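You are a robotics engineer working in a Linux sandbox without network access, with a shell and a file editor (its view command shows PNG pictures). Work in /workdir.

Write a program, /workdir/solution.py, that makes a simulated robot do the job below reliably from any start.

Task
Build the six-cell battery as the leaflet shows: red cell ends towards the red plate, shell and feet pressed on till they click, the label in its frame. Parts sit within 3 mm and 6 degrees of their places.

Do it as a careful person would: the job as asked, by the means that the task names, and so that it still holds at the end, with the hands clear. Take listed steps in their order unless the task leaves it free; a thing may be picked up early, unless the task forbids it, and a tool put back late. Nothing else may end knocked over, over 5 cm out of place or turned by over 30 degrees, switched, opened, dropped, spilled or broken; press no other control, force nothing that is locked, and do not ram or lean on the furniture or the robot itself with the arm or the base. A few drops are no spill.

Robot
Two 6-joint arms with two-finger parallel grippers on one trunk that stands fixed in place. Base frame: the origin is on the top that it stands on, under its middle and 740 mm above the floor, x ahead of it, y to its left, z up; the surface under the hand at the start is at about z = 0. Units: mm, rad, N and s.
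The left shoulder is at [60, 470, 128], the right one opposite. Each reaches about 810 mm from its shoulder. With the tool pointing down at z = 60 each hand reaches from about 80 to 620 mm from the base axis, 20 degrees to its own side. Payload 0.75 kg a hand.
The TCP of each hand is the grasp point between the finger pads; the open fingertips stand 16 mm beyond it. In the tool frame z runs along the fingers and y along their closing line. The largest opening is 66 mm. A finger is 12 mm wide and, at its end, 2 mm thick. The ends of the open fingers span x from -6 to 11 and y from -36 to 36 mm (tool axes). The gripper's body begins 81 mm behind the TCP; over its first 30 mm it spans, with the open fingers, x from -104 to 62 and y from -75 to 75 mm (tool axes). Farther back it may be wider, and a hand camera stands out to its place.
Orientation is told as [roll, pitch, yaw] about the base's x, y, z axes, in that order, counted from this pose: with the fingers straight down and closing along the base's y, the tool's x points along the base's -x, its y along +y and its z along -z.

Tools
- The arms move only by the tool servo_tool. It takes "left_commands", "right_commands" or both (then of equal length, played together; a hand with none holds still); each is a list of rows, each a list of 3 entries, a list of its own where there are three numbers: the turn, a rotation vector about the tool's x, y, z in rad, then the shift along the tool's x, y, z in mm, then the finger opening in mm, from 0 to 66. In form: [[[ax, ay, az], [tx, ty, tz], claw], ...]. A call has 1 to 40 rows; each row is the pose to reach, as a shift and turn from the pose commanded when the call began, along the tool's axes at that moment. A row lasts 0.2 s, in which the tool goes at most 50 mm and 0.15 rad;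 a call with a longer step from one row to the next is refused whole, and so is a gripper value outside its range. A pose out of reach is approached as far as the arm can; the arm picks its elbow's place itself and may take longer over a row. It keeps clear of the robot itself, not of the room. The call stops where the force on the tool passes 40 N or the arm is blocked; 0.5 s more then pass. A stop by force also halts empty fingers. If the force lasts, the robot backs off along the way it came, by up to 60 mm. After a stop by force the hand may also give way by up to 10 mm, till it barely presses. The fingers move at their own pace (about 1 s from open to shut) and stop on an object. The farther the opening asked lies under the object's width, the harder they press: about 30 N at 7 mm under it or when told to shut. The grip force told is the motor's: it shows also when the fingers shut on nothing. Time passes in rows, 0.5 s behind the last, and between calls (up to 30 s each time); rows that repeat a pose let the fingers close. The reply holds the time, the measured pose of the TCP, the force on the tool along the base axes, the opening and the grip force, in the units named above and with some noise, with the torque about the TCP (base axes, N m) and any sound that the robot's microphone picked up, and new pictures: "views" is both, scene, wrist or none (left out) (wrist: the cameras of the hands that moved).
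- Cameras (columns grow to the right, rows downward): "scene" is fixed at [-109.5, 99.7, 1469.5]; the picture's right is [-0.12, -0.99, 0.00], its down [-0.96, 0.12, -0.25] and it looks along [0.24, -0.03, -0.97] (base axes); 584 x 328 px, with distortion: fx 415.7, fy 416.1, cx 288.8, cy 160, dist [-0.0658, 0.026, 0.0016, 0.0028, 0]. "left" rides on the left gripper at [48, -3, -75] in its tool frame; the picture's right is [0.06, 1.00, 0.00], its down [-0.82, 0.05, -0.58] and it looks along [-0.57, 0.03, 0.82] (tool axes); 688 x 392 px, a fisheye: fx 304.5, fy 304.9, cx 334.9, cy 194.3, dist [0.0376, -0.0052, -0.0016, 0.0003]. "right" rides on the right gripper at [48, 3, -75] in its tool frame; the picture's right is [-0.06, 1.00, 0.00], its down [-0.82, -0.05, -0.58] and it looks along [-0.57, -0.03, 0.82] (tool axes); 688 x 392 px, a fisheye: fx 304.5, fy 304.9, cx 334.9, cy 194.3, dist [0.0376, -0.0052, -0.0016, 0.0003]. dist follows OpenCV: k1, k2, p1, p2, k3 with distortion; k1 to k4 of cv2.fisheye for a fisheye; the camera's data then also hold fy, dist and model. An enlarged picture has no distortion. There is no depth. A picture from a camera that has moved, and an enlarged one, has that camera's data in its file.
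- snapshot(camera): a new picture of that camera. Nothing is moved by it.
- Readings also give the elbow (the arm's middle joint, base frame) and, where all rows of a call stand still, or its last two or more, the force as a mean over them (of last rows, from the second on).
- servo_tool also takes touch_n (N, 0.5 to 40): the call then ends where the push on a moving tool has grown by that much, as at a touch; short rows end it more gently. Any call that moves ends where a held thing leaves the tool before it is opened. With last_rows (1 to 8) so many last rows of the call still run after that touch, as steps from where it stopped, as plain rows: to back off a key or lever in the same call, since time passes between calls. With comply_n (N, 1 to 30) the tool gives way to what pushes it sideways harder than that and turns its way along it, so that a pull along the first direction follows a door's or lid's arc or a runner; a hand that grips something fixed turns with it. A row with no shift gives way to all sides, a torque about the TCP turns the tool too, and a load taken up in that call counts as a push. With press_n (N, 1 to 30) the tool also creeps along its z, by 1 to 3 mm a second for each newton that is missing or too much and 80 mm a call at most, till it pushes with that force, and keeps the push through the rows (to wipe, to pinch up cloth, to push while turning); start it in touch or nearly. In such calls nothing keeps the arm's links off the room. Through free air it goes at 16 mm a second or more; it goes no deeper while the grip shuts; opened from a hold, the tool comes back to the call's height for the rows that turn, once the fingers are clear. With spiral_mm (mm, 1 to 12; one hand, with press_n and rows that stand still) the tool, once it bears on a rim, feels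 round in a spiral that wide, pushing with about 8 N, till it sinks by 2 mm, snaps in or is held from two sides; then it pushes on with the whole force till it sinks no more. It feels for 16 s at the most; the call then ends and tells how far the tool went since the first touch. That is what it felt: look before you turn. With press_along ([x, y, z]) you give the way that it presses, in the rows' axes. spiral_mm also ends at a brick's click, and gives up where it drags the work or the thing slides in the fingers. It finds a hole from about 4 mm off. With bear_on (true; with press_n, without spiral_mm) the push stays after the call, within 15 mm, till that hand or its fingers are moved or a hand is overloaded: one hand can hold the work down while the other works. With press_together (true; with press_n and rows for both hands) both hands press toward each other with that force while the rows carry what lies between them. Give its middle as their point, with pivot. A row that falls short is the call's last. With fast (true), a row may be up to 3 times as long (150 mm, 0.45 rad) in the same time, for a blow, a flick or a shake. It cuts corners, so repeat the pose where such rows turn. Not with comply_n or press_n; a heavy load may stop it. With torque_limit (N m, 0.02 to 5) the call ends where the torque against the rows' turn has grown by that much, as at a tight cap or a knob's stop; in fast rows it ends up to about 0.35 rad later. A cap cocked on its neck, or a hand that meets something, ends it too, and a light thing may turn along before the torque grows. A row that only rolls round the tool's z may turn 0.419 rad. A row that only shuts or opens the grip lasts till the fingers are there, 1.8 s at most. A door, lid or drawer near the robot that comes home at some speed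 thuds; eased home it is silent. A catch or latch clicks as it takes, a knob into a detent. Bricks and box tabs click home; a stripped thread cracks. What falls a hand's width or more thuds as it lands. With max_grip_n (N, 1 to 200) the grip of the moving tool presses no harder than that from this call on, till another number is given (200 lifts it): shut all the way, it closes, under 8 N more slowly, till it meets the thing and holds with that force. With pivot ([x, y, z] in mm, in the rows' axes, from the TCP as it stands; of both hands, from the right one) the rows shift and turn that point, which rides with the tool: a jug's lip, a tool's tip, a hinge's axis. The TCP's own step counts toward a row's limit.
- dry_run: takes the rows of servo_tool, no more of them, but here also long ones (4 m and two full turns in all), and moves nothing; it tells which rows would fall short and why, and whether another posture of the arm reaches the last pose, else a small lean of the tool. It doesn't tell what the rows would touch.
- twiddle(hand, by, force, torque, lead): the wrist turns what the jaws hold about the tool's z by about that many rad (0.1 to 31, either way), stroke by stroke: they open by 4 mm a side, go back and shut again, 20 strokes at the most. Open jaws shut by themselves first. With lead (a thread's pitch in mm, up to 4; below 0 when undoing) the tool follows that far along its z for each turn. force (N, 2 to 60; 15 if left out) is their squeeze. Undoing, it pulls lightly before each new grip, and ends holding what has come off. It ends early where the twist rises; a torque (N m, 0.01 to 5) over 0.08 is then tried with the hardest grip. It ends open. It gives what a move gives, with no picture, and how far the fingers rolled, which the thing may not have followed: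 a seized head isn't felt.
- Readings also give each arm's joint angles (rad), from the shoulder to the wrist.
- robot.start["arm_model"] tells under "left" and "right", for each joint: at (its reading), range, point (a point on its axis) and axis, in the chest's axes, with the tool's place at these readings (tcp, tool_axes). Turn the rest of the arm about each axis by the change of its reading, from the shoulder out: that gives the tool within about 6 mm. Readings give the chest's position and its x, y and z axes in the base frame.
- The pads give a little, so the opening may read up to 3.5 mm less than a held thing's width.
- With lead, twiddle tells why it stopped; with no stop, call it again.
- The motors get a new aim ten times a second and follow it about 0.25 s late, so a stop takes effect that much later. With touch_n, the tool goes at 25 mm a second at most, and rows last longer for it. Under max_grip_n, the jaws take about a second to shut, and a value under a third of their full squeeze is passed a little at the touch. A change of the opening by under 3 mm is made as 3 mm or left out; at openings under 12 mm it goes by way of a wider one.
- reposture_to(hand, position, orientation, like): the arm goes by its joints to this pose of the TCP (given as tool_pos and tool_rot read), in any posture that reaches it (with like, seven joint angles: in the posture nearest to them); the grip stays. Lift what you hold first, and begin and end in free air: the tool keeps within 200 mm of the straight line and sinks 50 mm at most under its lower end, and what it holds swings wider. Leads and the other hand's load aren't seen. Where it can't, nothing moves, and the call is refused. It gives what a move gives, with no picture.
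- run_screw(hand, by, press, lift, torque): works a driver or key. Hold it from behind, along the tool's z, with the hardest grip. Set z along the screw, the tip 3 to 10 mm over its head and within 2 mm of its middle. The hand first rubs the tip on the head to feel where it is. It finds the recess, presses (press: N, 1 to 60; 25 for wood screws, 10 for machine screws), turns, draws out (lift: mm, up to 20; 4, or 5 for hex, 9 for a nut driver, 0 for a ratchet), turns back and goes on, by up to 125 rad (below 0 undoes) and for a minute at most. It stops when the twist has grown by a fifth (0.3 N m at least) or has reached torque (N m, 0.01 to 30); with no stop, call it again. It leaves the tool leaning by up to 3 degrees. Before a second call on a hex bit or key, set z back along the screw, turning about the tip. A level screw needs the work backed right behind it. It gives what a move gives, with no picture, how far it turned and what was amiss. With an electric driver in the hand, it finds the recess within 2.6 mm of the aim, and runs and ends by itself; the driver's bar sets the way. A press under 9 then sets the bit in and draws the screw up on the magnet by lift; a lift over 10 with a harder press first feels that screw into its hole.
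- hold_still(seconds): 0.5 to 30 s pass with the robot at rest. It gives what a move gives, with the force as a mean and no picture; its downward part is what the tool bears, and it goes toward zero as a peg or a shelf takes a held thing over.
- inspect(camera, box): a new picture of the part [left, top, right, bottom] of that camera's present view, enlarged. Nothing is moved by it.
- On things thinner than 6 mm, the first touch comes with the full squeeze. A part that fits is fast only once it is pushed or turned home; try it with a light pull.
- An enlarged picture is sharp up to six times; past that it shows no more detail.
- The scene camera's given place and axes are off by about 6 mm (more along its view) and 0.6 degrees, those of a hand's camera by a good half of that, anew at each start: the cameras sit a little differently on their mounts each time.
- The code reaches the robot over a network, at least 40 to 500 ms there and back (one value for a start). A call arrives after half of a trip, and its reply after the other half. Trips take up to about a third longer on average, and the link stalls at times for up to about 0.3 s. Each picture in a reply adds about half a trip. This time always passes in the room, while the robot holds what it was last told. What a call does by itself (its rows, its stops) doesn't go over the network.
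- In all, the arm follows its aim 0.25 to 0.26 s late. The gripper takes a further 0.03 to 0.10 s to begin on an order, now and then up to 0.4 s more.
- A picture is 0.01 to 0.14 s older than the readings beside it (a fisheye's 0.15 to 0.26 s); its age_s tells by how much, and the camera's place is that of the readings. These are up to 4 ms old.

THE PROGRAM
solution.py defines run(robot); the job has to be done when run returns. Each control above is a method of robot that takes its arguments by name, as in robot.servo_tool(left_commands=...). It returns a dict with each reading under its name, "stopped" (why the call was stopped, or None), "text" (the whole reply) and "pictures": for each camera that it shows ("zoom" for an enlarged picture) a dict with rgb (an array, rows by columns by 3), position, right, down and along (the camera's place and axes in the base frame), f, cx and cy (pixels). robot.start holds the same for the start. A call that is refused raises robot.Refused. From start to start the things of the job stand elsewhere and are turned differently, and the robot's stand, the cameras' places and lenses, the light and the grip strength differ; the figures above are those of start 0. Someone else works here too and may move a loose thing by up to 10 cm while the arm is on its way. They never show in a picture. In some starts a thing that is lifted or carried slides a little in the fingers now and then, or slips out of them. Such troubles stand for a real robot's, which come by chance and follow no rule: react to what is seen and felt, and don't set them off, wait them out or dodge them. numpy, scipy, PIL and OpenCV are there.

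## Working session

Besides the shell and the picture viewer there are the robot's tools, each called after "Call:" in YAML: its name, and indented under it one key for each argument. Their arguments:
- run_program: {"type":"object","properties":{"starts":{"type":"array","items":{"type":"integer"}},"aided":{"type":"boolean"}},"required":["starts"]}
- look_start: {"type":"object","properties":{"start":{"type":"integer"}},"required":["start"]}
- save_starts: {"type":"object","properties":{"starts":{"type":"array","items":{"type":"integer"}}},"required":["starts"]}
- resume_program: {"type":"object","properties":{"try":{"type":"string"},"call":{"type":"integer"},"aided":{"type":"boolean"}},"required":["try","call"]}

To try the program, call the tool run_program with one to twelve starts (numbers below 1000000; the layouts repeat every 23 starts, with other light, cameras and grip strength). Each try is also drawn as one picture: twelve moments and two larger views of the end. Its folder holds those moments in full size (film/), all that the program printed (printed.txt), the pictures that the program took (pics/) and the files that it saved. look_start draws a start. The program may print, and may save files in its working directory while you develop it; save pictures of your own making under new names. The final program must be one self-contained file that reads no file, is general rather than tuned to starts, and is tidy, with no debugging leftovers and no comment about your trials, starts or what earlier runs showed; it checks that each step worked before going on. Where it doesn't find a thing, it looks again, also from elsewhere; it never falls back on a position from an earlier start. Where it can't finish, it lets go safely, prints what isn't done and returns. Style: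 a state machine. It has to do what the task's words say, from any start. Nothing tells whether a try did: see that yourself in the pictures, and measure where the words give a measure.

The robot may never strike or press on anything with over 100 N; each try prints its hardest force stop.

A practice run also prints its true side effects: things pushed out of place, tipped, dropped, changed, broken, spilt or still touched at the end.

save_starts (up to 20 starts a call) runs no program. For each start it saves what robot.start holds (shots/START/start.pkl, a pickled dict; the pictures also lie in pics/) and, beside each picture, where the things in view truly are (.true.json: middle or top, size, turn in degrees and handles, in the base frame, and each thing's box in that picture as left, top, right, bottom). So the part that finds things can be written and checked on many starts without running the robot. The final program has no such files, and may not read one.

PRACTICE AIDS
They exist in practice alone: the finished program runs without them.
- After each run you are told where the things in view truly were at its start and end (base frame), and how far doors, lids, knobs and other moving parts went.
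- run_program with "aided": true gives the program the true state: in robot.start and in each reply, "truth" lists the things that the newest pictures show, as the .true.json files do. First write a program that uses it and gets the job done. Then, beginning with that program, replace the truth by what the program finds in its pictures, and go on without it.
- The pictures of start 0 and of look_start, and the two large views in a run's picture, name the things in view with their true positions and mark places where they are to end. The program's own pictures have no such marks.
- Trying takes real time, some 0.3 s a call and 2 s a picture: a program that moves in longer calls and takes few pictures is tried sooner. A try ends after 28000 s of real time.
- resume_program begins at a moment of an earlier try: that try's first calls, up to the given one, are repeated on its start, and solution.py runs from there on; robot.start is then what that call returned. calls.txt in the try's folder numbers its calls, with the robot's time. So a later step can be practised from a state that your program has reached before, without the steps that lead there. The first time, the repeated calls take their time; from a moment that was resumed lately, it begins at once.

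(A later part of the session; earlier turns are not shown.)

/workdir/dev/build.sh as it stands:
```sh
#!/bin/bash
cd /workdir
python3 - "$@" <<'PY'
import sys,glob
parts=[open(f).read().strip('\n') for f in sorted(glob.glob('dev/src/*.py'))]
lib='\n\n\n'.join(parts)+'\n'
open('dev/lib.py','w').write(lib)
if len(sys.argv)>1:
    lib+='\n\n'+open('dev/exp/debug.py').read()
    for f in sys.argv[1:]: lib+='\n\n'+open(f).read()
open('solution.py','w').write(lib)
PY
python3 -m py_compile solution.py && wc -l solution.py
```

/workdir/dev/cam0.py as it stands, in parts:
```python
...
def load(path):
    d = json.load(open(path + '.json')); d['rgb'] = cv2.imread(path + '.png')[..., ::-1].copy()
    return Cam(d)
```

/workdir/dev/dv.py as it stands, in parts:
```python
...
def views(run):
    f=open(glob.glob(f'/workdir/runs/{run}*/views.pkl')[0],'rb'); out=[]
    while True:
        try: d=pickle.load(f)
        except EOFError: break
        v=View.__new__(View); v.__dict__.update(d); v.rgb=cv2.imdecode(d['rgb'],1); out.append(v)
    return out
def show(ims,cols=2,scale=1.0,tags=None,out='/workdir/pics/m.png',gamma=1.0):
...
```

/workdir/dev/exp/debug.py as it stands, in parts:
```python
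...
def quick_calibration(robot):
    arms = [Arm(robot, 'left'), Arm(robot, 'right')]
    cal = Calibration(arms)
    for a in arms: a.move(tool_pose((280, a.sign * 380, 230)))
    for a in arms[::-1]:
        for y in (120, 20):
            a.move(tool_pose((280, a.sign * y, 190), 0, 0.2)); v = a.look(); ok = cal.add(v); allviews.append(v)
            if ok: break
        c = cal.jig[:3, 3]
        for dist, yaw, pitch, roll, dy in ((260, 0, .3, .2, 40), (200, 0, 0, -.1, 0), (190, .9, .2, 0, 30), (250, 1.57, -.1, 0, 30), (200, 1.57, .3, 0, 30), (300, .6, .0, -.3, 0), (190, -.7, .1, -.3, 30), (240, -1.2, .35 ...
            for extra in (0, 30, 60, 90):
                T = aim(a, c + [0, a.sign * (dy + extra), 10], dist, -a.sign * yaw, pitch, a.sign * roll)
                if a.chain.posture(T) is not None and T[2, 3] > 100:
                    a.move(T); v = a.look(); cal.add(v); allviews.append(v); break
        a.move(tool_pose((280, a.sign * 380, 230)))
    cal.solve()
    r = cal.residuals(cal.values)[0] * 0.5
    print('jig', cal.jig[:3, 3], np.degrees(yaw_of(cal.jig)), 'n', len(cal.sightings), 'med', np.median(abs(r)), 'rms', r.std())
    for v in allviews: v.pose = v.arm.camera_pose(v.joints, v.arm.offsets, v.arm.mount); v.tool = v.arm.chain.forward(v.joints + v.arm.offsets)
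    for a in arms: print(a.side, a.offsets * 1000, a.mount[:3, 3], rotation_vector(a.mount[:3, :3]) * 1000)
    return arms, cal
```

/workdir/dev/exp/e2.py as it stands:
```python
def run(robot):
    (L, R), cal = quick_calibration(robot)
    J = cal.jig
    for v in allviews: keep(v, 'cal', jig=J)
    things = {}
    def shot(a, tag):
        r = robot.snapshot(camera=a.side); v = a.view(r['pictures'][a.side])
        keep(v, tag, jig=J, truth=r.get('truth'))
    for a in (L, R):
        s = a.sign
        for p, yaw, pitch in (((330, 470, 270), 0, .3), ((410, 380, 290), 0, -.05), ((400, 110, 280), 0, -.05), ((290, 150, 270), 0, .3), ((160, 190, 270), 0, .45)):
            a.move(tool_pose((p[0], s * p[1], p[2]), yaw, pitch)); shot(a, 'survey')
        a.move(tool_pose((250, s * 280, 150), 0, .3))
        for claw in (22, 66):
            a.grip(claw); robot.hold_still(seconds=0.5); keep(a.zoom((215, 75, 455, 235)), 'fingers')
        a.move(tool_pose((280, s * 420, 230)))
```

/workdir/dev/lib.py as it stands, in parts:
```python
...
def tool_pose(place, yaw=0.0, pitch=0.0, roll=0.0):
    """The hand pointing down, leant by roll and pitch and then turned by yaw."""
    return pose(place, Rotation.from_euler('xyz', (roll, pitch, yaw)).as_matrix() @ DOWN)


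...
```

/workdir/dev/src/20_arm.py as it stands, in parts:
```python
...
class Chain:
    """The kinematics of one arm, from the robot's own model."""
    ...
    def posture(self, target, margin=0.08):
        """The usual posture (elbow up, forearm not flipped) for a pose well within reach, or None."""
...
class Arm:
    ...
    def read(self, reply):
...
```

Call:
run_program:
  starts: [0,1,2,3]
  aided: true

```text
start 0: the program crashed; ended at 68 s after 42 calls; force stops 0; side effects: none; picture: runs/012_start0/film.png
truly, at the start (base frame, mm): round cell middle [141.0, -19.0, 9.0], turned 21.0 degrees; round cell middle [407.0, 22.0, 9.0], turned 133.0 degrees; round cell middle [251.0, 324.0, 17.0], turned -148.0 degrees; round cell middle [125.0, 132.0, 13.0], turned -140.0 degrees; round cell middle [393.0, -103.0, 9.0], turned -81.0 degrees; round cell middle [142.0, -144.0, 9.0], turned 109.0 degrees; black contact plate middle [335.0, 178.0, 15.0], turned -110.0 degrees; white contact plate middle [369.0, 273.0, 15.0], turned -110.0 degrees; white contact plate middle [319.0, 131.0, 15.0], turned -110.0 degrees; red contact plate middle [352.0, 226.0, 15.0], turned -110.0 degrees; green protection board middle [72.0, -256.0, 9.0], turned -105.0 degrees; yellow connector middle [178.0, -255.0, 9.0], turned 159.0 degrees; rating label middle [463.0, -133.0, 75.0], turned -79.0 degrees; upper shell middle [441.0, -372.0, 16.0], turned 82.0 degrees; rubber foot middle [317.0, -449.0, 10.0], turned 34.0 degrees; rubber foot middle [354.0, -235.0, 4.0], turned 129.0 degrees
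truly, at the end (base frame, mm): round cell middle [141.0, -19.0, 9.0], turned 21.0 degrees; round cell middle [407.0, 22.0, 9.0], turned 133.0 degrees; round cell middle [251.0, 324.0, 17.0], turned -148.0 degrees; round cell middle [125.0, 132.0, 13.0], turned -140.0 degrees; round cell middle [393.0, -103.0, 9.0], turned -81.0 degrees; round cell middle [142.0, -144.0, 9.0], turned 109.0 degrees; black contact plate middle [335.0, 178.0, 15.0], turned -110.0 degrees; white contact plate middle [369.0, 273.0, 15.0], turned -110.0 degrees; white contact plate middle [319.0, 131.0, 15.0], turned -110.0 degrees; red contact plate middle [352.0, 226.0, 15.0], turned -110.0 degrees; green protection board middle [72.0, -256.0, 9.0], turned -105.0 degrees; yellow connector middle [178.0, -255.0, 9.0], turned 159.0 degrees; rating label middle [463.0, -133.0, 75.0], turned -79.0 degrees; upper shell middle [441.0, -372.0, 16.0], turned 82.0 degrees; rubber foot middle [317.0, -449.0, 10.0], turned 34.0 degrees; rubber foot middle [354.0, -235.0, 4.0], turned 129.0 degrees
jig [ 280.87 -105.55    0.  ] -90.40387357852833 n 16 med 0.1573862237781043 rms 0.2535685725863223
left [-39.3    0.33 -12.22 122.82 -20.68  22.27] [ 2.17 -1.6   1.92] [-2.02  3.7   1.07]
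right [-29.49   5.89  -6.86  -0.17  34.96 -71.34] [ 0.16 -1.63  3.02] [-5.6   1.64 -1.57]
Traceback (most recent call last):
  File "solution.py", line 539, in run
    a.move(tool_pose((p[0], s * p[1], p[2]), yaw, pitch)); shot(a, 'survey')
    ~~~~~~^^^^^^^^^^^^^^^^^^^^^^^^^^^^^^^^^^^^^^^^^^^^^^^
  File "solution.py", line 359, in move
    return self.follow(self.line(target, step), **options)
                       ~~~~~~~~~^^^^^^^^^^^^^^
  File "solution.py", line 340, in line
    raise Trouble('a pose is out of reach of the %s arm' % self.side)
<run_path>.Trouble: a pose is out of reach of the left arm

start 1: the program crashed; ended at 75 s after 42 calls; force stops 0; side effects: none; picture: runs/012_start1/film.png
truly, at the start (base frame, mm): round cell middle [172.0, 233.0, 13.0], turned -17.0 degrees; round cell middle [332.0, 72.0, 15.0], turned -22.0 degrees; round cell middle [374.0, 398.0, 9.0], turned 14.0 degrees; round cell middle [114.0, -134.0, 9.0], turned 109.0 degrees; round cell middle [240.0, 370.0, 9.0], turned -80.0 degrees; round cell middle [13.0, 117.0, 9.0], turned 143.0 degrees; black contact plate middle [377.0, 165.0, 15.0], turned -90.0 degrees; white contact plate middle [377.0, 265.0, 15.0], turned -90.0 degrees; white contact plate middle [377.0, 115.0, 15.0], turned -90.0 degrees; red contact plate middle [377.0, 215.0, 15.0], turned -90.0 degrees; green protection board middle [285.0, -573.0, 15.0], turned -88.0 degrees; yellow connector middle [235.0, -453.0, 12.0], turned -29.0 degrees; rating label middle [357.0, -39.0, 75.0], turned -90.0 degrees; upper shell middle [550.0, -291.0, 10.0], turned -56.0 degrees; rubber foot middle [206.0, -103.0, 4.0], turned -110.0 degrees; rubber foot middle [449.0, -148.0,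 4.0], turned -127.0 degrees
truly, at the end (base frame, mm): round cell middle [172.0, 233.0, 13.0], turned -17.0 degrees; round cell middle [332.0, 72.0, 15.0], turned -22.0 degrees; round cell middle [374.0, 398.0, 9.0], turned 14.0 degrees; round cell middle [114.0, -134.0, 9.0], turned 109.0 degrees; round cell middle [240.0, 370.0, 9.0], turned -80.0 degrees; round cell middle [13.0, 117.0, 9.0], turned 143.0 degrees; black contact plate middle [377.0, 165.0, 15.0], turned -90.0 degrees; white contact plate middle [377.0, 265.0, 15.0], turned -90.0 degrees; white contact plate middle [377.0, 115.0, 15.0], turned -90.0 degrees; red contact plate middle [377.0, 215.0, 15.0], turned -90.0 degrees; green protection board middle [285.0, -573.0, 15.0], turned -88.0 degrees; yellow connector middle [235.0, -453.0, 12.0], turned -29.0 degrees; rating label middle [357.0, -39.0, 75.0], turned -90.0 degrees; upper shell middle [550.0, -291.0, 10.0], turned -56.0 degrees; rubber foot middle [206.0, -103.0, 4.0], turned -110.0 degrees; parts board middle [363.0, -444.0, 6.0], turned -88.0 degrees
jig [ 275.44 -100.68    0.  ] -90.38117603698193 n 16 med 0.15079194005504348 rms 0.23445251334811557
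left [  8.04   3.61  -2.25  -7.47 -25.91 -16.07] [-0.27  3.55 -3.67] [3.17 1.97 2.07]
right [ -0.81   0.8    4.99  -7.92 -12.2   29.75] [ 0.2  -0.28  2.75] [-2.94  5.93  5.22]
Traceback (most recent call last):
  File "solution.py", line 539, in run
    a.move(tool_pose((p[0], s * p[1], p[2]), yaw, pitch)); shot(a, 'survey')
    ~~~~~~^^^^^^^^^^^^^^^^^^^^^^^^^^^^^^^^^^^^^^^^^^^^^^^
  File "solution.py", line 359, in move
    return self.follow(self.line(target, step), **options)
                       ~~~~~~~~~^^^^^^^^^^^^^^
  File "solution.py", line 340, in line
    raise Trouble('a pose is out of reach of the %s arm' % self.side)
<run_path>.Trouble: a pose is out of reach of the left arm

start 2: the program crashed; ended at 77 s after 46 calls; force stops 0; side effects: none; picture: runs/012_start2/film.png
truly, at the start (base frame, mm): round cell middle [248.0, 187.0, 15.0], turned 170.0 degrees; round cell middle [276.0, 474.0, 9.0], turned -63.0 degrees; round cell middle [-8.0, 231.0, 9.0], turned -133.0 degrees; round cell middle [319.0, 449.0, 12.0], turned -119.0 degrees; round cell middle [368.0, 75.0, 9.0], turned 67.0 degrees; round cell middle [38.0, 162.0, 9.0], turned -16.0 degrees; black contact plate middle [373.0, 270.0, 15.0], turned -94.0 degrees; white contact plate middle [381.0, 369.0, 15.0], turned -94.0 degrees; white contact plate middle [370.0, 220.0, 15.0], turned -94.0 degrees; red contact plate middle [377.0, 320.0, 15.0], turned -94.0 degrees; green protection board middle [128.0, 54.0, 9.0], turned -172.0 degrees; yellow connector middle [223.0, -284.0, 15.0], turned 65.0 degrees; rating label middle [435.0, -16.0, 75.0], turned -83.0 degrees; upper shell middle [491.0, -204.0, 14.0], turned 173.0 degrees; rubber foot middle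 [161.0, -242.0, 4.0], turned -47.0 degrees; rubber foot middle [388.0, -370.0, 10.0], turned -77.0 degrees
truly, at the end (base frame, mm): round cell middle [248.0, 187.0, 15.0], turned 170.0 degrees; round cell middle [276.0, 474.0, 9.0], turned -63.0 degrees; round cell middle [-8.0, 231.0, 9.0], turned -133.0 degrees; round cell middle [319.0, 449.0, 12.0], turned -119.0 degrees; round cell middle [368.0, 75.0, 9.0], turned 67.0 degrees; round cell middle [38.0, 162.0, 9.0], turned -16.0 degrees; black contact plate middle [373.0, 270.0, 15.0], turned -94.0 degrees; white contact plate middle [381.0, 369.0, 15.0], turned -94.0 degrees; white contact plate middle [370.0, 220.0, 15.0], turned -94.0 degrees; red contact plate middle [377.0, 320.0, 15.0], turned -94.0 degrees; green protection board middle [128.0, 54.0, 9.0], turned -172.0 degrees; yellow connector middle [223.0, -284.0, 15.0], turned 65.0 degrees; rating label middle [435.0, -16.0, 75.0], turned -83.0 degrees; upper shell middle [491.0, -204.0, 14.0], turned 173.0 degrees; rubber foot middle [161.0, -242.0, 4.0], turned -47.0 degrees; rubber foot middle [388.0, -370.0, 10.0], turned -77.0 degrees
jig [275.16  -2.78   0.  ] -90.70054191192969 n 18 med 0.19525170296542171 rms 0.2918805639683468
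left [ -4.31  -0.3   -2.57  41.49 -23.62 -18.25] [-1.23 -1.21  1.3 ] [ 0.66 -0.87  0.46]
right [-22.7    4.87  -6.8   23.35  35.86 -73.97] [ 1.48 -1.43  0.93] [-3.66  6.34  1.22]
Traceback (most recent call last):
  File "solution.py", line 539, in run
    a.move(tool_pose((p[0], s * p[1], p[2]), yaw, pitch)); shot(a, 'survey')
    ~~~~~~^^^^^^^^^^^^^^^^^^^^^^^^^^^^^^^^^^^^^^^^^^^^^^^
  File "solution.py", line 359, in move
    return self.follow(self.line(target, step), **options)
                       ~~~~~~~~~^^^^^^^^^^^^^^
  File "solution.py", line 340, in line
    raise Trouble('a pose is out of reach of the %s arm' % self.side)
<run_path>.Trouble: a pose is out of reach of the left arm

start 3: the program crashed; ended at 74 s after 44 calls; force stops 0; side effects: none; picture: runs/012_start3/film.png
truly, at the start (base frame, mm): round cell middle [153.0, -24.0, 9.0], turned -9.0 degrees; round cell middle [433.0, 48.0, 9.0], turned 94.0 degrees; round cell middle [296.0, 96.0, 9.0], turned 12.0 degrees; round cell middle [67.0, 334.0, 9.0], turned 44.0 degrees; round cell middle [104.0, 94.0, 9.0], turned 4.0 degrees; round cell middle [131.0, 220.0, 9.0], turned -138.0 degrees; black contact plate middle [394.0, 268.0, 15.0], turned -78.0 degrees; white contact plate middle [374.0, 366.0, 15.0], turned -78.0 degrees; white contact plate middle [405.0, 219.0, 15.0], turned -78.0 degrees; red contact plate middle [384.0, 317.0, 15.0], turned -78.0 degrees; green protection board middle [281.0, -526.0, 13.0], turned -126.0 degrees; yellow connector middle [189.0, -162.0, 9.0], turned 71.0 degrees; rating label middle [413.0, -74.0, 75.0], turned -105.0 degrees; upper shell middle [410.0, -318.0, 16.0], turned -100.0 degrees; rubber foot middle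 [295.0, -238.0, 10.0], turned -91.0 degrees; rubber foot middle [250.0, -286.0, 10.0], turned 81.0 degrees
truly, at the end (base frame, mm): round cell middle [153.0, -24.0, 9.0], turned -9.0 degrees; round cell middle [433.0, 48.0, 9.0], turned 94.0 degrees; round cell middle [296.0, 96.0, 9.0], turned 12.0 degrees; round cell middle [67.0, 334.0, 9.0], turned 44.0 degrees; round cell middle [104.0, 94.0, 9.0], turned 4.0 degrees; round cell middle [131.0, 220.0, 9.0], turned -138.0 degrees; black contact plate middle [394.0, 268.0, 15.0], turned -78.0 degrees; white contact plate middle [374.0, 366.0, 15.0], turned -78.0 degrees; white contact plate middle [405.0, 219.0, 15.0], turned -78.0 degrees; red contact plate middle [384.0, 317.0, 15.0], turned -78.0 degrees; green protection board middle [281.0, -526.0, 13.0], turned -126.0 degrees; yellow connector middle [189.0, -162.0, 9.0], turned 71.0 degrees; rating label middle [413.0, -74.0, 75.0], turned -105.0 degrees; upper shell middle [410.0, -318.0, 16.0], turned -100.0 degrees; rubber foot middle [295.0, -238.0, 10.0], turned -91.0 degrees; rubber foot middle [250.0, -286.0, 10.0], turned 81.0 degrees
jig [276.82 -49.02   0.  ] -89.91863104367128 n 17 med 0.18131806411331297 rms 0.3159742979532459
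left [ -2.66   8.3  -11.99   1.89  10.82  -5.7 ] [ 2.18 -2.05  2.98] [-2.87  2.16  1.04]
right [ 13.7   -2.37   7.54 -24.09 -36.51 -31.24] [-0.97 -2.3   2.94] [-2.69  1.35  0.1 ]
Traceback (most recent call last):
  File "solution.py", line 539, in run
    a.move(tool_pose((p[0], s * p[1], p[2]), yaw, pitch)); shot(a, 'survey')
    ~~~~~~^^^^^^^^^^^^^^^^^^^^^^^^^^^^^^^^^^^^^^^^^^^^^^^
  File "solution.py", line 359, in move
    return self.follow(self.line(target, step), **options)
                       ~~~~~~~~~^^^^^^^^^^^^^^
  File "solution.py", line 340, in line
    raise Trouble('a pose is out of reach of the %s arm' % self.side)
<run_path>.Trouble: a pose is out of reach of the left arm
```

```bash
cd /workdir && cat > dev/t8.py <<'E'
from dv import *
st=pickle.load(open('/workdir/shots/0/start.pkl','rb')); c=Chain(st,'left')
for p, yaw, pitch in (((330, 470, 270), 0, .3), ((410, 380, 290), 0, -.05), ((400, 110, 280), 0, -.05), ((380, 150, 270), 0, -.1),((290, 150, 270), 0, .3),((260, 170, 260), 0, .3), ((160, 190, 270), 0, .45),((250,280,150),0,.3)):
    T=tool_pose(p,yaw,pitch); print(p,c.posture(T),np.linalg.norm(T[:3,3]-200*T[:3,2]-c.shoulder))
E
cd dev && python3 t8.py
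```

```text
(330, 470, 270) [ 0.   -0.09  1.57  0.    1.97 -0.  ] 468.4359563933539
(410, 380, 290) [ 0.26 -0.    1.37 -0.01  1.73  0.26] 504.7572870182947
(400, 110, 280) None 602.0847233013294
(380, 150, 270) [ 0.82  0.31  1.02 -0.07  1.75  0.8 ] 555.8288402598241
(290, 150, 270) [0.84 0.27 1.1  0.24 1.96 0.91] 545.1167007967671
(260, 170, 260) [0.86 0.13 1.33 0.24 1.87 0.91] 511.58419665592936
(160, 190, 270) [ 0.98 -0.07  1.58  0.39  1.87  1.05] 466.1097533754327
(250, 280, 150) [ 0.65 -0.1   1.99  0.18  1.5   0.62] 379.14175725794547
```

```bash
cd /workdir && sed -i 's/((400, 110, 280), 0, -.05), ((290, 150, 270), 0, .3)/((380, 150, 270), 0, -.1), ((260, 170, 260), 0, .3)/' dev/exp/e2.py && python3 - <<'E'
s=open('/workdir/dev/exp/debug.py').read()
s=s.replace("    for a in arms: print(a.side, a.offsets","    for a in arms[:0]: print(a.side, a.offsets")
open('/workdir/dev/exp/debug.py','w').write(s)
E
dev/build.sh dev/exp/e2.py
```

```text
543 solution.py
```

Call:
run_program:
  starts: [0,1,6,7,8,10,11,12,13,17,20,21]
  aided: true

```text
start 0: the program ran to its end; ended at 107 s after 74 calls; force stops 0; side effects: none; picture: runs/013_start0/film.png
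truly, at the start (base frame, mm): round cell middle [141.0, -19.0, 9.0], turned 21.0 degrees; round cell middle [407.0, 22.0, 9.0], turned 133.0 degrees; round cell middle [251.0, 324.0, 17.0], turned -148.0 degrees; round cell middle [125.0, 132.0, 13.0], turned -140.0 degrees; round cell middle [393.0, -103.0, 9.0], turned -81.0 degrees; round cell middle [142.0, -144.0, 9.0], turned 109.0 degrees; black contact plate middle [335.0, 178.0, 15.0], turned -110.0 degrees; white contact plate middle [369.0, 273.0, 15.0], turned -110.0 degrees; white contact plate middle [319.0, 131.0, 15.0], turned -110.0 degrees; red contact plate middle [352.0, 226.0, 15.0], turned -110.0 degrees; green protection board middle [72.0, -256.0, 9.0], turned -105.0 degrees; yellow connector middle [178.0, -255.0, 9.0], turned 159.0 degrees; rating label middle [463.0, -133.0, 75.0], turned -79.0 degrees; upper shell middle [441.0, -372.0, 16.0], turned 82.0 degrees; rubber foot middle [317.0, -449.0, 10.0], turned 34.0 degrees; rubber foot middle [354.0, -235.0, 4.0], turned 129.0 degrees
truly, at the end (base frame, mm): round cell middle [141.0, -19.0, 9.0], turned 21.0 degrees; round cell middle [407.0, 22.0, 9.0], turned 133.0 degrees; round cell middle [251.0, 324.0, 17.0], turned -148.0 degrees; round cell middle [125.0, 132.0, 13.0], turned -140.0 degrees; round cell middle [393.0, -103.0, 9.0], turned -81.0 degrees; round cell middle [142.0, -144.0, 9.0], turned 109.0 degrees; black contact plate middle [335.0, 178.0, 15.0], turned -110.0 degrees; white contact plate middle [369.0, 273.0, 15.0], turned -110.0 degrees; white contact plate middle [319.0, 131.0, 15.0], turned -110.0 degrees; red contact plate middle [352.0, 226.0, 15.0], turned -110.0 degrees; green protection board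 middle [72.0, -256.0, 9.0], turned -105.0 degrees; yellow connector middle [178.0, -255.0, 9.0], turned 159.0 degrees; rating label middle [463.0, -133.0, 75.0], turned -79.0 degrees; upper shell middle [441.0, -372.0, 16.0], turned 82.0 degrees; rubber foot middle [317.0, -449.0, 10.0], turned 34.0 degrees; rubber foot middle [354.0, -235.0, 4.0], turned 129.0 degrees
jig [ 277.07 -105.43    0.  ] -90.88901954996936 n 16 med 0.19795392621476537 rms 0.3452056443877124

start 1: the program ran to its end; ended at 120 s after 74 calls; force stops 0; side effects: none; picture: runs/013_start1/film.png
truly, at the start (base frame, mm): round cell middle [172.0, 233.0, 13.0], turned -17.0 degrees; round cell middle [332.0, 72.0, 15.0], turned -22.0 degrees; round cell middle [374.0, 398.0, 9.0], turned 14.0 degrees; round cell middle [114.0, -134.0, 9.0], turned 109.0 degrees; round cell middle [240.0, 370.0, 9.0], turned -80.0 degrees; round cell middle [13.0, 117.0, 9.0], turned 143.0 degrees; black contact plate middle [377.0, 165.0, 15.0], turned -90.0 degrees; white contact plate middle [377.0, 265.0, 15.0], turned -90.0 degrees; white contact plate middle [377.0, 115.0, 15.0], turned -90.0 degrees; red contact plate middle [377.0, 215.0, 15.0], turned -90.0 degrees; green protection board middle [285.0, -573.0, 15.0], turned -88.0 degrees; yellow connector middle [235.0, -453.0, 12.0], turned -29.0 degrees; rating label middle [357.0, -39.0, 75.0], turned -90.0 degrees; upper shell middle [550.0, -291.0, 10.0], turned -56.0 degrees; rubber foot middle [206.0, -103.0, 4.0], turned -110.0 degrees; rubber foot middle [449.0, -148.0, 4.0], turned -127.0 degrees
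truly, at the end (base frame, mm): round cell middle [172.0, 233.0, 13.0], turned -17.0 degrees; round cell middle [332.0, 72.0, 15.0], turned -22.0 degrees; round cell middle [374.0, 398.0, 9.0], turned 14.0 degrees; round cell middle [114.0, -134.0, 9.0], turned 109.0 degrees; round cell middle [240.0, 370.0, 9.0], turned -80.0 degrees; round cell middle [13.0, 117.0, 9.0], turned 143.0 degrees; black contact plate middle [377.0, 165.0, 15.0], turned -90.0 degrees; white contact plate middle [377.0, 265.0, 15.0], turned -90.0 degrees; white contact plate middle [377.0, 115.0, 15.0], turned -90.0 degrees; red contact plate middle [377.0, 215.0, 15.0], turned -90.0 degrees; green protection board middle [285.0, -573.0, 15.0], turned -88.0 degrees; yellow connector middle [235.0, -453.0, 12.0], turned -29.0 degrees; rating label middle [357.0, -39.0, 75.0], turned -90.0 degrees; upper shell middle [550.0, -291.0, 10.0], turned -56.0 degrees; rubber foot middle [206.0, -103.0, 4.0], turned -110.0 degrees; parts board middle [363.0, -444.0, 6.0], turned -88.0 degrees
jig [ 274.45 -101.32    0.  ] -90.46172103853475 n 16 med 0.17260098655458478 rms 0.26269015674722357

start 6: the program ran to its end; ended at 107 s after 74 calls; force stops 0; side effects: none; picture: runs/013_start6/film.png
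truly, at the start (base frame, mm): round cell middle [172.0, -87.0, 9.0], turned 138.0 degrees; round cell middle [133.0, -6.0, 9.0], turned -138.0 degrees; round cell middle [352.0, 369.0, 12.0], turned 116.0 degrees; round cell middle [464.0, 322.0, 9.0], turned 59.0 degrees; round cell middle [-16.0, 122.0, 9.0], turned 127.0 degrees; round cell middle [159.0, 73.0, 9.0], turned 76.0 degrees; black contact plate middle [387.0, 201.0, 15.0], turned -87.0 degrees; white contact plate middle [382.0, 301.0, 15.0], turned -87.0 degrees; white contact plate middle [390.0, 151.0, 15.0], turned -87.0 degrees; red contact plate middle [384.0, 251.0, 15.0], turned -87.0 degrees; green protection board middle [474.0, -472.0, 3.0], turned -104.0 degrees; yellow connector middle [147.0, -257.0, 9.0], turned 173.0 degrees; rating label middle [375.0, -129.0, 75.0], turned -95.0 degrees; upper shell middle [453.0, -356.0, 16.0], turned 178.0 degrees; rubber foot middle [120.0, -349.0, 4.0], turned -172.0 degrees; rubber foot middle [363.0, -254.0, 4.0], turned 7.0 degrees
truly, at the end (base frame, mm): round cell middle [172.0, -87.0, 9.0], turned 138.0 degrees; round cell middle [133.0, -6.0, 9.0], turned -138.0 degrees; round cell middle [352.0, 369.0, 12.0], turned 116.0 degrees; round cell middle [464.0, 322.0, 9.0], turned 59.0 degrees; round cell middle [-16.0, 122.0, 9.0], turned 127.0 degrees; round cell middle [159.0, 73.0, 9.0], turned 76.0 degrees; black contact plate middle [387.0, 201.0, 15.0], turned -87.0 degrees; white contact plate middle [382.0, 301.0, 15.0], turned -87.0 degrees; white contact plate middle [390.0, 151.0, 15.0], turned -87.0 degrees; red contact plate middle [384.0, 251.0, 15.0], turned -87.0 degrees; green protection board middle [474.0, -472.0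, 3.0], turned -104.0 degrees; yellow connector middle [147.0, -257.0, 9.0], turned 173.0 degrees; rating label middle [375.0, -129.0, 75.0], turned -95.0 degrees; upper shell middle [453.0, -356.0, 16.0], turned 178.0 degrees; rubber foot middle [120.0, -349.0, 4.0], turned -172.0 degrees; rubber foot middle [363.0, -254.0, 4.0], turned 7.0 degrees
jig [ 273.49 -100.68    0.  ] -90.27077743795772 n 16 med 0.2255263785698176 rms 0.41957398141985824

start 7: the program ran to its end; ended at 114 s after 78 calls; force stops 0; side effects: none; picture: runs/013_start7/film.png
truly, at the start (base frame, mm): round cell middle [93.0, 90.0, 9.0], turned 115.0 degrees; round cell middle [257.0, 461.0, 9.0], turned 5.0 degrees; round cell middle [58.0, 168.0, 9.0], turned -15.0 degrees; round cell middle [175.0, 18.0, 9.0], turned 108.0 degrees; round cell middle [364.0, 107.0, 9.0], turned -28.0 degrees; round cell middle [96.0, 227.0, 9.0], turned -156.0 degrees; black contact plate middle [377.0, 265.0, 15.0], turned -90.0 degrees; white contact plate middle [377.0, 365.0, 15.0], turned -90.0 degrees; white contact plate middle [377.0, 215.0, 15.0], turned -90.0 degrees; red contact plate middle [377.0, 315.0, 15.0], turned -90.0 degrees; green protection board middle [317.0, -173.0, 7.0], turned -32.0 degrees; yellow connector middle [151.0, -298.0, 9.0], turned -107.0 degrees; rating label middle [374.0, 9.0, 75.0], turned -91.0 degrees; upper shell middle [498.0, -280.0, 16.0], turned 53.0 degrees; rubber foot middle [155.0, -172.0, 4.0], turned -18.0 degrees; rubber foot middle [149.0, -58.0, 4.0], turned -68.0 degrees
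truly, at the end (base frame, mm): round cell middle [93.0, 90.0, 9.0], turned 115.0 degrees; round cell middle [257.0, 461.0, 9.0], turned 5.0 degrees; round cell middle [58.0, 168.0, 9.0], turned -15.0 degrees; round cell middle [175.0, 18.0, 9.0], turned 108.0 degrees; round cell middle [364.0, 107.0, 9.0], turned -28.0 degrees; round cell middle [96.0, 227.0, 9.0], turned -156.0 degrees; black contact plate middle [377.0, 265.0, 15.0], turned -90.0 degrees; white contact plate middle [377.0, 365.0, 15.0], turned -90.0 degrees; white contact plate middle [377.0, 215.0, 15.0], turned -90.0 degrees; red contact plate middle [377.0, 315.0, 15.0], turned -90.0 degrees; green protection board middle [317.0, -173.0, 7.0], turned -32.0 degrees; yellow connector middle [151.0, -298.0, 9.0], turned -107.0 degrees; rating label middle [374.0, 9.0, 75.0], turned -91.0 degrees; upper shell middle [498.0, -280.0, 16.0], turned 53.0 degrees; rubber foot middle [155.0, -172.0, 4.0], turned -18.0 degrees; rubber foot middle [149.0, -58.0, 4.0], turned -68.0 degrees
jig [271.74  -1.91   0.  ] -90.03658831691078 n 18 med 0.16534049408328144 rms 0.30323276638939045

start 8: the program ran to its end; ended at 120 s after 76 calls; force stops 0; side effects: none; picture: runs/013_start8/film.png
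truly, at the start (base frame, mm): round cell middle [264.0, 383.0, 13.0], turned 33.0 degrees; round cell middle [322.0, 84.0, 9.0], turned -66.0 degrees; round cell middle [115.0, 329.0, 9.0], turned -14.0 degrees; round cell middle [165.0, 150.0, 9.0], turned 101.0 degrees; round cell middle [91.0, 89.0, 9.0], turned -72.0 degrees; round cell middle [460.0, 208.0, 9.0], turned -76.0 degrees; black contact plate middle [382.0, 227.0, 15.0], turned -90.0 degrees; white contact plate middle [382.0, 327.0, 15.0], turned -90.0 degrees; white contact plate middle [382.0, 177.0, 15.0], turned -90.0 degrees; red contact plate middle [382.0, 277.0, 15.0], turned -90.0 degrees; green protection board middle [150.0, -117.0, 9.0], turned 174.0 degrees; yellow connector middle [466.0, -155.0, 9.0], turned 7.0 degrees; rating label middle [396.0, -53.0, 75.0], turned -100.0 degrees; upper shell middle [373.0, -468.0, 16.0], turned 49.0 degrees; rubber foot middle [592.0, -105.0, 4.0], turned 172.0 degrees; rubber foot middle [156.0, -179.0, 4.0], turned -130.0 degrees
truly, at the end (base frame, mm): round cell middle [264.0, 383.0, 13.0], turned 33.0 degrees; round cell middle [322.0, 84.0, 9.0], turned -66.0 degrees; round cell middle [115.0, 329.0, 9.0], turned -14.0 degrees; round cell middle [165.0, 150.0, 9.0], turned 101.0 degrees; round cell middle [91.0, 89.0, 9.0], turned -72.0 degrees; round cell middle [460.0, 208.0, 9.0], turned -76.0 degrees; black contact plate middle [382.0, 227.0, 15.0], turned -90.0 degrees; white contact plate middle [382.0, 327.0, 15.0], turned -90.0 degrees; white contact plate middle [382.0, 177.0, 15.0], turned -90.0 degrees; red contact plate middle [382.0, 277.0, 15.0], turned -90.0 degrees; green protection board middle [150.0, -117.0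, 9.0], turned 174.0 degrees; rating label middle [396.0, -53.0, 75.0], turned -100.0 degrees; upper shell middle [373.0, -468.0, 16.0], turned 49.0 degrees; rubber foot middle [592.0, -105.0, 4.0], turned 172.0 degrees; rubber foot middle [156.0, -179.0, 4.0], turned -130.0 degrees; parts board middle [341.0, -360.0, 6.0], turned -89.0 degrees
jig [268.81 -50.45   0.  ] -90.03886712315702 n 17 med 0.13084996746866295 rms 0.21047488017312305

start 10: the program ran to its end; ended at 117 s after 78 calls; force stops 0; side effects: none; picture: runs/013_start10/film.png
truly, at the start (base frame, mm): round cell middle [101.0, 325.0, 9.0], turned -30.0 degrees; round cell middle [234.0, 300.0, 15.0], turned 22.0 degrees; round cell middle [65.0, 77.0, 9.0], turned 26.0 degrees; round cell middle [383.0, 483.0, 9.0], turned 107.0 degrees; round cell middle [368.0, 403.0, 15.0], turned -13.0 degrees; round cell middle [404.0, 113.0, 9.0], turned -85.0 degrees; black contact plate middle [377.0, 265.0, 15.0], turned -90.0 degrees; white contact plate middle [377.0, 365.0, 15.0], turned -90.0 degrees; white contact plate middle [377.0, 215.0, 15.0], turned -90.0 degrees; red contact plate middle [377.0, 315.0, 15.0], turned -90.0 degrees; green protection board middle [452.0, -127.0, 9.0], turned 43.0 degrees; yellow connector middle [415.0, -455.0, 15.0], turned 106.0 degrees; rating label middle [363.0, 0.0, 75.0], turned -88.0 degrees; upper shell middle [479.0, -316.0, 16.0], turned -38.0 degrees; rubber foot middle [191.0, -133.0, 4.0], turned -73.0 degrees; rubber foot middle [350.0, -391.0, 14.0], turned -107.0 degrees
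truly, at the end (base frame, mm): round cell middle [101.0, 325.0, 9.0], turned -30.0 degrees; round cell middle [234.0, 300.0, 15.0], turned 22.0 degrees; round cell middle [65.0, 77.0, 9.0], turned 26.0 degrees; round cell middle [383.0, 483.0, 9.0], turned 107.0 degrees; round cell middle [368.0, 403.0, 15.0], turned -13.0 degrees; round cell middle [404.0, 113.0, 9.0], turned -85.0 degrees; black contact plate middle [377.0, 265.0, 15.0], turned -90.0 degrees; white contact plate middle [377.0, 365.0, 15.0], turned -90.0 degrees; white contact plate middle [377.0, 215.0, 15.0], turned -90.0 degrees; red contact plate middle [377.0, 315.0, 15.0], turned -90.0 degrees; green protection board middle [452.0, -127.0, 9.0], turned 43.0 degrees; yellow connector middle [415.0, -455.0, 15.0], turned 106.0 degrees; rating label middle [363.0, 0.0, 75.0], turned -88.0 degrees; upper shell middle [479.0, -316.0, 16.0], turned -38.0 degrees; rubber foot middle [191.0, -133.0, 4.0], turned -73.0 degrees; rubber foot middle [350.0, -391.0, 14.0], turned -107.0 degrees
jig [273.08   1.83   0.  ] -89.08187578654669 n 18 med 0.15405665727220708 rms 0.26987503436732513

start 11: the program ran to its end; ended at 110 s after 74 calls; force stops 0; side effects: none; picture: runs/013_start11/film.png
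truly, at the start (base frame, mm): round cell middle [200.0, 518.0, 14.0], turned -74.0 degrees; round cell middle [459.0, 421.0, 9.0], turned -135.0 degrees; round cell middle [252.0, 568.0, 9.0], turned 54.0 degrees; round cell middle [104.0, 114.0, 9.0], turned -110.0 degrees; round cell middle [379.0, 136.0, 9.0], turned 92.0 degrees; round cell middle [100.0, 292.0, 9.0], turned 68.0 degrees; black contact plate middle [377.0, 365.0, 15.0], turned -90.0 degrees; white contact plate middle [377.0, 465.0, 15.0], turned -90.0 degrees; white contact plate middle [377.0, 315.0, 15.0], turned -90.0 degrees; red contact plate middle [377.0, 415.0, 15.0], turned -90.0 degrees; green protection board middle [167.0, 98.0, 9.0], turned -99.0 degrees; yellow connector middle [280.0, -202.0, 15.0], turned -156.0 degrees; rating label middle [474.0, 110.0, 75.0], turned -92.0 degrees; upper shell middle [362.0, -157.0, 16.0], turned -108.0 degrees; rubber foot middle [475.0, -69.0, 4.0], turned 150.0 degrees; rubber foot middle [134.0, -132.0, 4.0], turned 143.0 degrees
truly, at the end (base frame, mm): round cell middle [200.0, 518.0, 14.0], turned -74.0 degrees; round cell middle [459.0, 421.0, 9.0], turned -135.0 degrees; round cell middle [252.0, 568.0, 9.0], turned 54.0 degrees; round cell middle [104.0, 114.0, 9.0], turned -110.0 degrees; round cell middle [379.0, 136.0, 9.0], turned 92.0 degrees; round cell middle [100.0, 292.0, 9.0], turned 68.0 degrees; black contact plate middle [377.0, 365.0, 15.0], turned -90.0 degrees; white contact plate middle [377.0, 465.0, 15.0], turned -90.0 degrees; white contact plate middle [377.0, 315.0, 15.0], turned -90.0 degrees; red contact plate middle [377.0, 415.0, 15.0], turned -90.0 degrees; green protection board middle [167.0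, 98.0, 9.0], turned -99.0 degrees; yellow connector middle [280.0, -202.0, 15.0], turned -156.0 degrees; rating label middle [474.0, 110.0, 75.0], turned -92.0 degrees; upper shell middle [362.0, -157.0, 16.0], turned -108.0 degrees; rubber foot middle [475.0, -69.0, 4.0], turned 150.0 degrees; rubber foot middle [134.0, -132.0, 4.0], turned 143.0 degrees
jig [275.08  99.88   0.  ] -89.81517545745393 n 15 med 0.13949316899372022 rms 0.2154014761836096

start 12: the program ran to its end; ended at 129 s after 78 calls; force stops 0; side effects: none; picture: runs/013_start12/film.png
truly, at the start (base frame, mm): round cell middle [101.0, 104.0, 9.0], turned 129.0 degrees; round cell middle [246.0, 147.0, 9.0], turned -23.0 degrees; round cell middle [130.0, 284.0, 9.0], turned -37.0 degrees; round cell middle [498.0, 93.0, 9.0], turned 26.0 degrees; round cell middle [279.0, 487.0, 9.0], turned 27.0 degrees; round cell middle [449.0, 456.0, 9.0], turned -82.0 degrees; black contact plate middle [377.0, 265.0, 15.0], turned -90.0 degrees; white contact plate middle [377.0, 365.0, 15.0], turned -90.0 degrees; white contact plate middle [377.0, 215.0, 15.0], turned -90.0 degrees; red contact plate middle [377.0, 315.0, 15.0], turned -90.0 degrees; green protection board middle [150.0, -65.0, 9.0], turned -18.0 degrees; yellow connector middle [541.0, -162.0, 9.0], turned 53.0 degrees; rating label middle [410.0, -16.0, 75.0], turned -94.0 degrees; upper shell middle [312.0, -493.0, 15.0], turned 93.0 degrees; rubber foot middle [269.0, -350.0, 13.0], turned 106.0 degrees; leaflet middle [587.0, 357.0, 133.0], turned -90.0 degrees
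truly, at the end (base frame, mm): round cell middle [101.0, 104.0, 9.0], turned 129.0 degrees; round cell middle [246.0, 147.0, 9.0], turned -23.0 degrees; round cell middle [130.0, 284.0, 9.0], turned -37.0 degrees; round cell middle [498.0, 93.0, 9.0], turned 26.0 degrees; round cell middle [279.0, 487.0, 9.0], turned 27.0 degrees; round cell middle [449.0, 456.0, 9.0], turned -82.0 degrees; black contact plate middle [377.0, 265.0, 15.0], turned -90.0 degrees; white contact plate middle [377.0, 365.0, 15.0], turned -90.0 degrees; white contact plate middle [377.0, 215.0, 15.0], turned -90.0 degrees; red contact plate middle [377.0, 315.0, 15.0], turned -90.0 degrees; green protection board middle [150.0, -65.0, 9.0], turned -18.0 degrees; rating label middle [410.0, -16.0, 75.0], turned -94.0 degrees; upper shell middle [312.0, -493.0, 15.0], turned 93.0 degrees; rubber foot middle [269.0, -350.0, 13.0], turned 106.0 degrees; rubber foot middle [39.0, -276.0, 4.0], turned -11.0 degrees; parts board middle [280.0, -336.0, 6.0], turned -87.0 degrees
jig [264.74  -0.19   0.  ] -89.89499222911435 n 18 med 0.16096943092190408 rms 0.2646209525229529

start 13: the program ran to its end; ended at 138 s after 74 calls; force stops 0; side effects: none; picture: runs/013_start13/film.png
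truly, at the start (base frame, mm): round cell middle [223.0, 544.0, 9.0], turned -157.0 degrees; round cell middle [29.0, 166.0, 9.0], turned -144.0 degrees; round cell middle [381.0, 56.0, 9.0], turned -52.0 degrees; round cell middle [191.0, 37.0, 9.0], turned 69.0 degrees; round cell middle [117.0, 222.0, 9.0], turned 40.0 degrees; round cell middle [31.0, 273.0, 9.0], turned 83.0 degrees; black contact plate middle [398.0, 352.0, 15.0], turned -89.0 degrees; white contact plate middle [396.0, 452.0, 15.0], turned -89.0 degrees; white contact plate middle [400.0, 302.0, 15.0], turned -89.0 degrees; red contact plate middle [397.0, 402.0, 15.0], turned -89.0 degrees; green protection board middle [246.0, -235.0, 15.0], turned 179.0 degrees; yellow connector middle [126.0, -59.0, 9.0], turned -40.0 degrees; rating label middle [477.0, 73.0, 75.0], turned -78.0 degrees; upper shell middle [450.0, -286.0, 15.0], turned -148.0 degrees; rubber foot middle [387.0, 140.0, 4.0], turned 97.0 degrees; rubber foot middle [269.0, -107.0, 10.0], turned 173.0 degrees
truly, at the end (base frame, mm): round cell middle [223.0, 544.0, 9.0], turned -157.0 degrees; round cell middle [29.0, 166.0, 9.0], turned -144.0 degrees; round cell middle [381.0, 56.0, 9.0], turned -52.0 degrees; round cell middle [191.0, 37.0, 9.0], turned 69.0 degrees; round cell middle [117.0, 222.0, 9.0], turned 40.0 degrees; round cell middle [31.0, 273.0, 9.0], turned 83.0 degrees; black contact plate middle [398.0, 352.0, 15.0], turned -89.0 degrees; white contact plate middle [396.0, 452.0, 15.0], turned -89.0 degrees; white contact plate middle [400.0, 302.0, 15.0], turned -89.0 degrees; red contact plate middle [397.0, 402.0, 15.0], turned -89.0 degrees; green protection board middle [246.0, -235.0, 15.0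], turned 179.0 degrees; yellow connector middle [126.0, -59.0, 9.0], turned -40.0 degrees; rating label middle [477.0, 73.0, 75.0], turned -78.0 degrees; upper shell middle [450.0, -286.0, 15.0], turned -148.0 degrees; rubber foot middle [387.0, 140.0, 4.0], turned 97.0 degrees; rubber foot middle [269.0, -107.0, 10.0], turned 173.0 degrees
jig [274.59 100.42   0.  ] -89.95232702441385 n 16 med 0.15117082250547753 rms 0.24450837529302658

start 17: the program ran to its end; ended at 131 s after 78 calls; force stops 0; side effects: none; picture: runs/013_start17/film.png
truly, at the start (base frame, mm): round cell middle [186.0, -93.0, 9.0], turned 71.0 degrees; round cell middle [366.0, 410.0, 15.0], turned 163.0 degrees; round cell middle [373.0, 70.0, 9.0], turned -115.0 degrees; round cell middle [443.0, 285.0, 9.0], turned -63.0 degrees; round cell middle [104.0, 159.0, 9.0], turned -125.0 degrees; round cell middle [226.0, 416.0, 15.0], turned 1.0 degrees; black contact plate middle [369.0, 276.0, 15.0], turned -90.0 degrees; white contact plate middle [370.0, 376.0, 15.0], turned -90.0 degrees; white contact plate middle [369.0, 226.0, 15.0], turned -90.0 degrees; red contact plate middle [370.0, 326.0, 15.0], turned -90.0 degrees; green protection board middle [515.0, -177.0, 9.0], turned 5.0 degrees; yellow connector middle [541.0, -106.0, 9.0], turned 19.0 degrees; rating label middle [364.0, -59.0, 75.0], turned -79.0 degrees; upper shell middle [404.0, -358.0, 15.0], turned 93.0 degrees; rubber foot middle [253.0, -219.0, 10.0], turned -73.0 degrees; rubber foot middle [84.0, -254.0, 4.0], turned 72.0 degrees
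truly, at the end (base frame, mm): round cell middle [186.0, -93.0, 9.0], turned 71.0 degrees; round cell middle [366.0, 410.0, 15.0], turned 163.0 degrees; round cell middle [373.0, 70.0, 9.0], turned -115.0 degrees; round cell middle [443.0, 285.0, 9.0], turned -63.0 degrees; round cell middle [104.0, 159.0, 9.0], turned -125.0 degrees; round cell middle [226.0, 416.0, 15.0], turned 1.0 degrees; black contact plate middle [369.0, 276.0, 15.0], turned -90.0 degrees; white contact plate middle [370.0, 376.0, 15.0], turned -90.0 degrees; white contact plate middle [369.0, 226.0, 15.0], turned -90.0 degrees; red contact plate middle [370.0, 326.0, 15.0], turned -90.0 degrees; green protection board middle [515.0, -177.0, 9.0], turned 5.0 degrees; yellow connector middle [541.0, -106.0, 9.0], turned 19.0 degrees; rating label middle [364.0, -59.0, 75.0], turned -79.0 degrees; upper shell middle [404.0, -358.0, 15.0], turned 93.0 degrees; rubber foot middle [253.0, -219.0, 10.0], turned -73.0 degrees; rubber foot middle [84.0, -254.0, 4.0], turned 72.0 degrees
jig [266.22   0.02   0.  ] -90.46047909612854 n 18 med 0.17397157421760312 rms 0.27882592247659616

start 20: the program ran to its end; ended at 122 s after 74 calls; force stops 0; side effects: none; picture: runs/013_start20/film.png
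truly, at the start (base frame, mm): round cell middle [193.0, 138.0, 9.0], turned -69.0 degrees; round cell middle [91.0, 200.0, 9.0], turned -46.0 degrees; round cell middle [317.0, 586.0, 12.0], turned 99.0 degrees; round cell middle [336.0, 250.0, 9.0], turned -62.0 degrees; round cell middle [221.0, 448.0, 15.0], turned 29.0 degrees; round cell middle [115.0, 74.0, 9.0], turned 89.0 degrees; black contact plate middle [382.0, 401.0, 15.0], turned -98.0 degrees; white contact plate middle [395.0, 500.0, 15.0], turned -98.0 degrees; white contact plate middle [375.0, 351.0, 15.0], turned -98.0 degrees; red contact plate middle [389.0, 451.0, 15.0], turned -98.0 degrees; green protection board middle [515.0, -115.0, 9.0], turned 27.0 degrees; yellow connector middle [149.0, -35.0, 12.0], turned -15.0 degrees; rating label middle [433.0, 64.0, 75.0], turned -94.0 degrees; upper shell middle [312.0, -248.0, 16.0], turned -104.0 degrees; rubber foot middle [143.0, -261.0, 10.0], turned -66.0 degrees; rubber foot middle [157.0, -177.0, 10.0], turned 67.0 degrees
truly, at the end (base frame, mm): round cell middle [193.0, 138.0, 9.0], turned -69.0 degrees; round cell middle [91.0, 200.0, 9.0], turned -46.0 degrees; round cell middle [317.0, 586.0, 12.0], turned 99.0 degrees; round cell middle [336.0, 250.0, 9.0], turned -62.0 degrees; round cell middle [221.0, 448.0, 15.0], turned 29.0 degrees; round cell middle [115.0, 74.0, 9.0], turned 89.0 degrees; black contact plate middle [382.0, 401.0, 15.0], turned -98.0 degrees; white contact plate middle [395.0, 500.0, 15.0], turned -98.0 degrees; white contact plate middle [375.0, 351.0, 15.0], turned -98.0 degrees; red contact plate middle [389.0, 451.0, 15.0], turned -98.0 degrees; green protection board middle [515.0, -115.0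, 9.0], turned 27.0 degrees; yellow connector middle [149.0, -35.0, 12.0], turned -15.0 degrees; rating label middle [433.0, 64.0, 75.0], turned -94.0 degrees; upper shell middle [312.0, -248.0, 16.0], turned -104.0 degrees; rubber foot middle [143.0, -261.0, 10.0], turned -66.0 degrees; rubber foot middle [157.0, -177.0, 10.0], turned 67.0 degrees
jig [277.34 101.29   0.  ] -89.75450386100455 n 15 med 0.16750308706846795 rms 0.2894552653492907

start 21: the program ran to its end; ended at 120 s after 74 calls; force stops 0; side effects: none; picture: runs/013_start21/film.png
truly, at the start (base frame, mm): round cell middle [106.0, 154.0, 9.0], turned -6.0 degrees; round cell middle [402.0, 369.0, 9.0], turned 145.0 degrees; round cell middle [87.0, -59.0, 9.0], turned 21.0 degrees; round cell middle [474.0, 199.0, 9.0], turned 81.0 degrees; round cell middle [284.0, 221.0, 15.0], turned 24.0 degrees; round cell middle [151.0, 257.0, 9.0], turned 119.0 degrees; black contact plate middle [390.0, 137.0, 15.0], turned -91.0 degrees; white contact plate middle [391.0, 237.0, 15.0], turned -91.0 degrees; white contact plate middle [389.0, 87.0, 15.0], turned -91.0 degrees; red contact plate middle [391.0, 187.0, 15.0], turned -91.0 degrees; green protection board middle [575.0, -209.0, 9.0], turned -167.0 degrees; yellow connector middle [50.0, -271.0, 9.0], turned -94.0 degrees; rating label middle [391.0, -90.0, 75.0], turned -96.0 degrees; upper shell middle [393.0, -308.0, 16.0], turned 78.0 degrees; rubber foot middle [125.0, -278.0, 4.0], turned 25.0 degrees; rubber foot middle [267.0, -449.0, 10.0], turned 20.0 degrees
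truly, at the end (base frame, mm): round cell middle [106.0, 154.0, 9.0], turned -6.0 degrees; round cell middle [402.0, 369.0, 9.0], turned 145.0 degrees; round cell middle [87.0, -59.0, 9.0], turned 21.0 degrees; round cell middle [474.0, 199.0, 9.0], turned 81.0 degrees; round cell middle [284.0, 221.0, 15.0], turned 24.0 degrees; round cell middle [151.0, 257.0, 9.0], turned 119.0 degrees; black contact plate middle [390.0, 137.0, 15.0], turned -91.0 degrees; white contact plate middle [391.0, 237.0, 15.0], turned -91.0 degrees; white contact plate middle [389.0, 87.0, 15.0], turned -91.0 degrees; red contact plate middle [391.0, 187.0, 15.0], turned -91.0 degrees; green protection board middle [575.0, -209.0, 9.0], turned -167.0 degrees; yellow connector middle [50.0, -271.0, 9.0], turned -94.0 degrees; rating label middle [391.0, -90.0, 75.0], turned -96.0 degrees; upper shell middle [393.0, -308.0, 16.0], turned 78.0 degrees; rubber foot middle [125.0, -278.0, 4.0], turned 25.0 degrees; rubber foot middle [267.0, -449.0, 10.0], turned 20.0 degrees
jig [ 269.28 -103.07    0.  ] -90.25604543912326 n 16 med 0.163078934894493 rms 0.2856996927926347
```

```bash
cd /workdir
cat > dev/t8.py <<'E'
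from dv import *
V=views('013_start12')
S=[v for v in V if v.tag=='survey']
show([v.rgb for v in S],3,0.85,list(range(10)))
print([len(v.truth) for v in S], S[0].truth[0])
E
sed -i "s#/workdir/runs/{run}\*/views.pkl')\[0\]#/workdir/runs/{run}/views.pkl' if '_' in run else f'/workdir/runs/{run}*/views.pkl')[0]#" dev/dv.py; cd dev && python3 t8.py
```

```text
[16, 16, 16, 16, 16, 16, 16, 16, 16, 16] {'name': 'round cell', 'centre': [101.0, 104.0, 9.0], 'size': [65.0, 18.0, 18.0], 'yaw': 129.0, 'tilt': 0, 'foot_top_z': [0.0, 18.0]}
```

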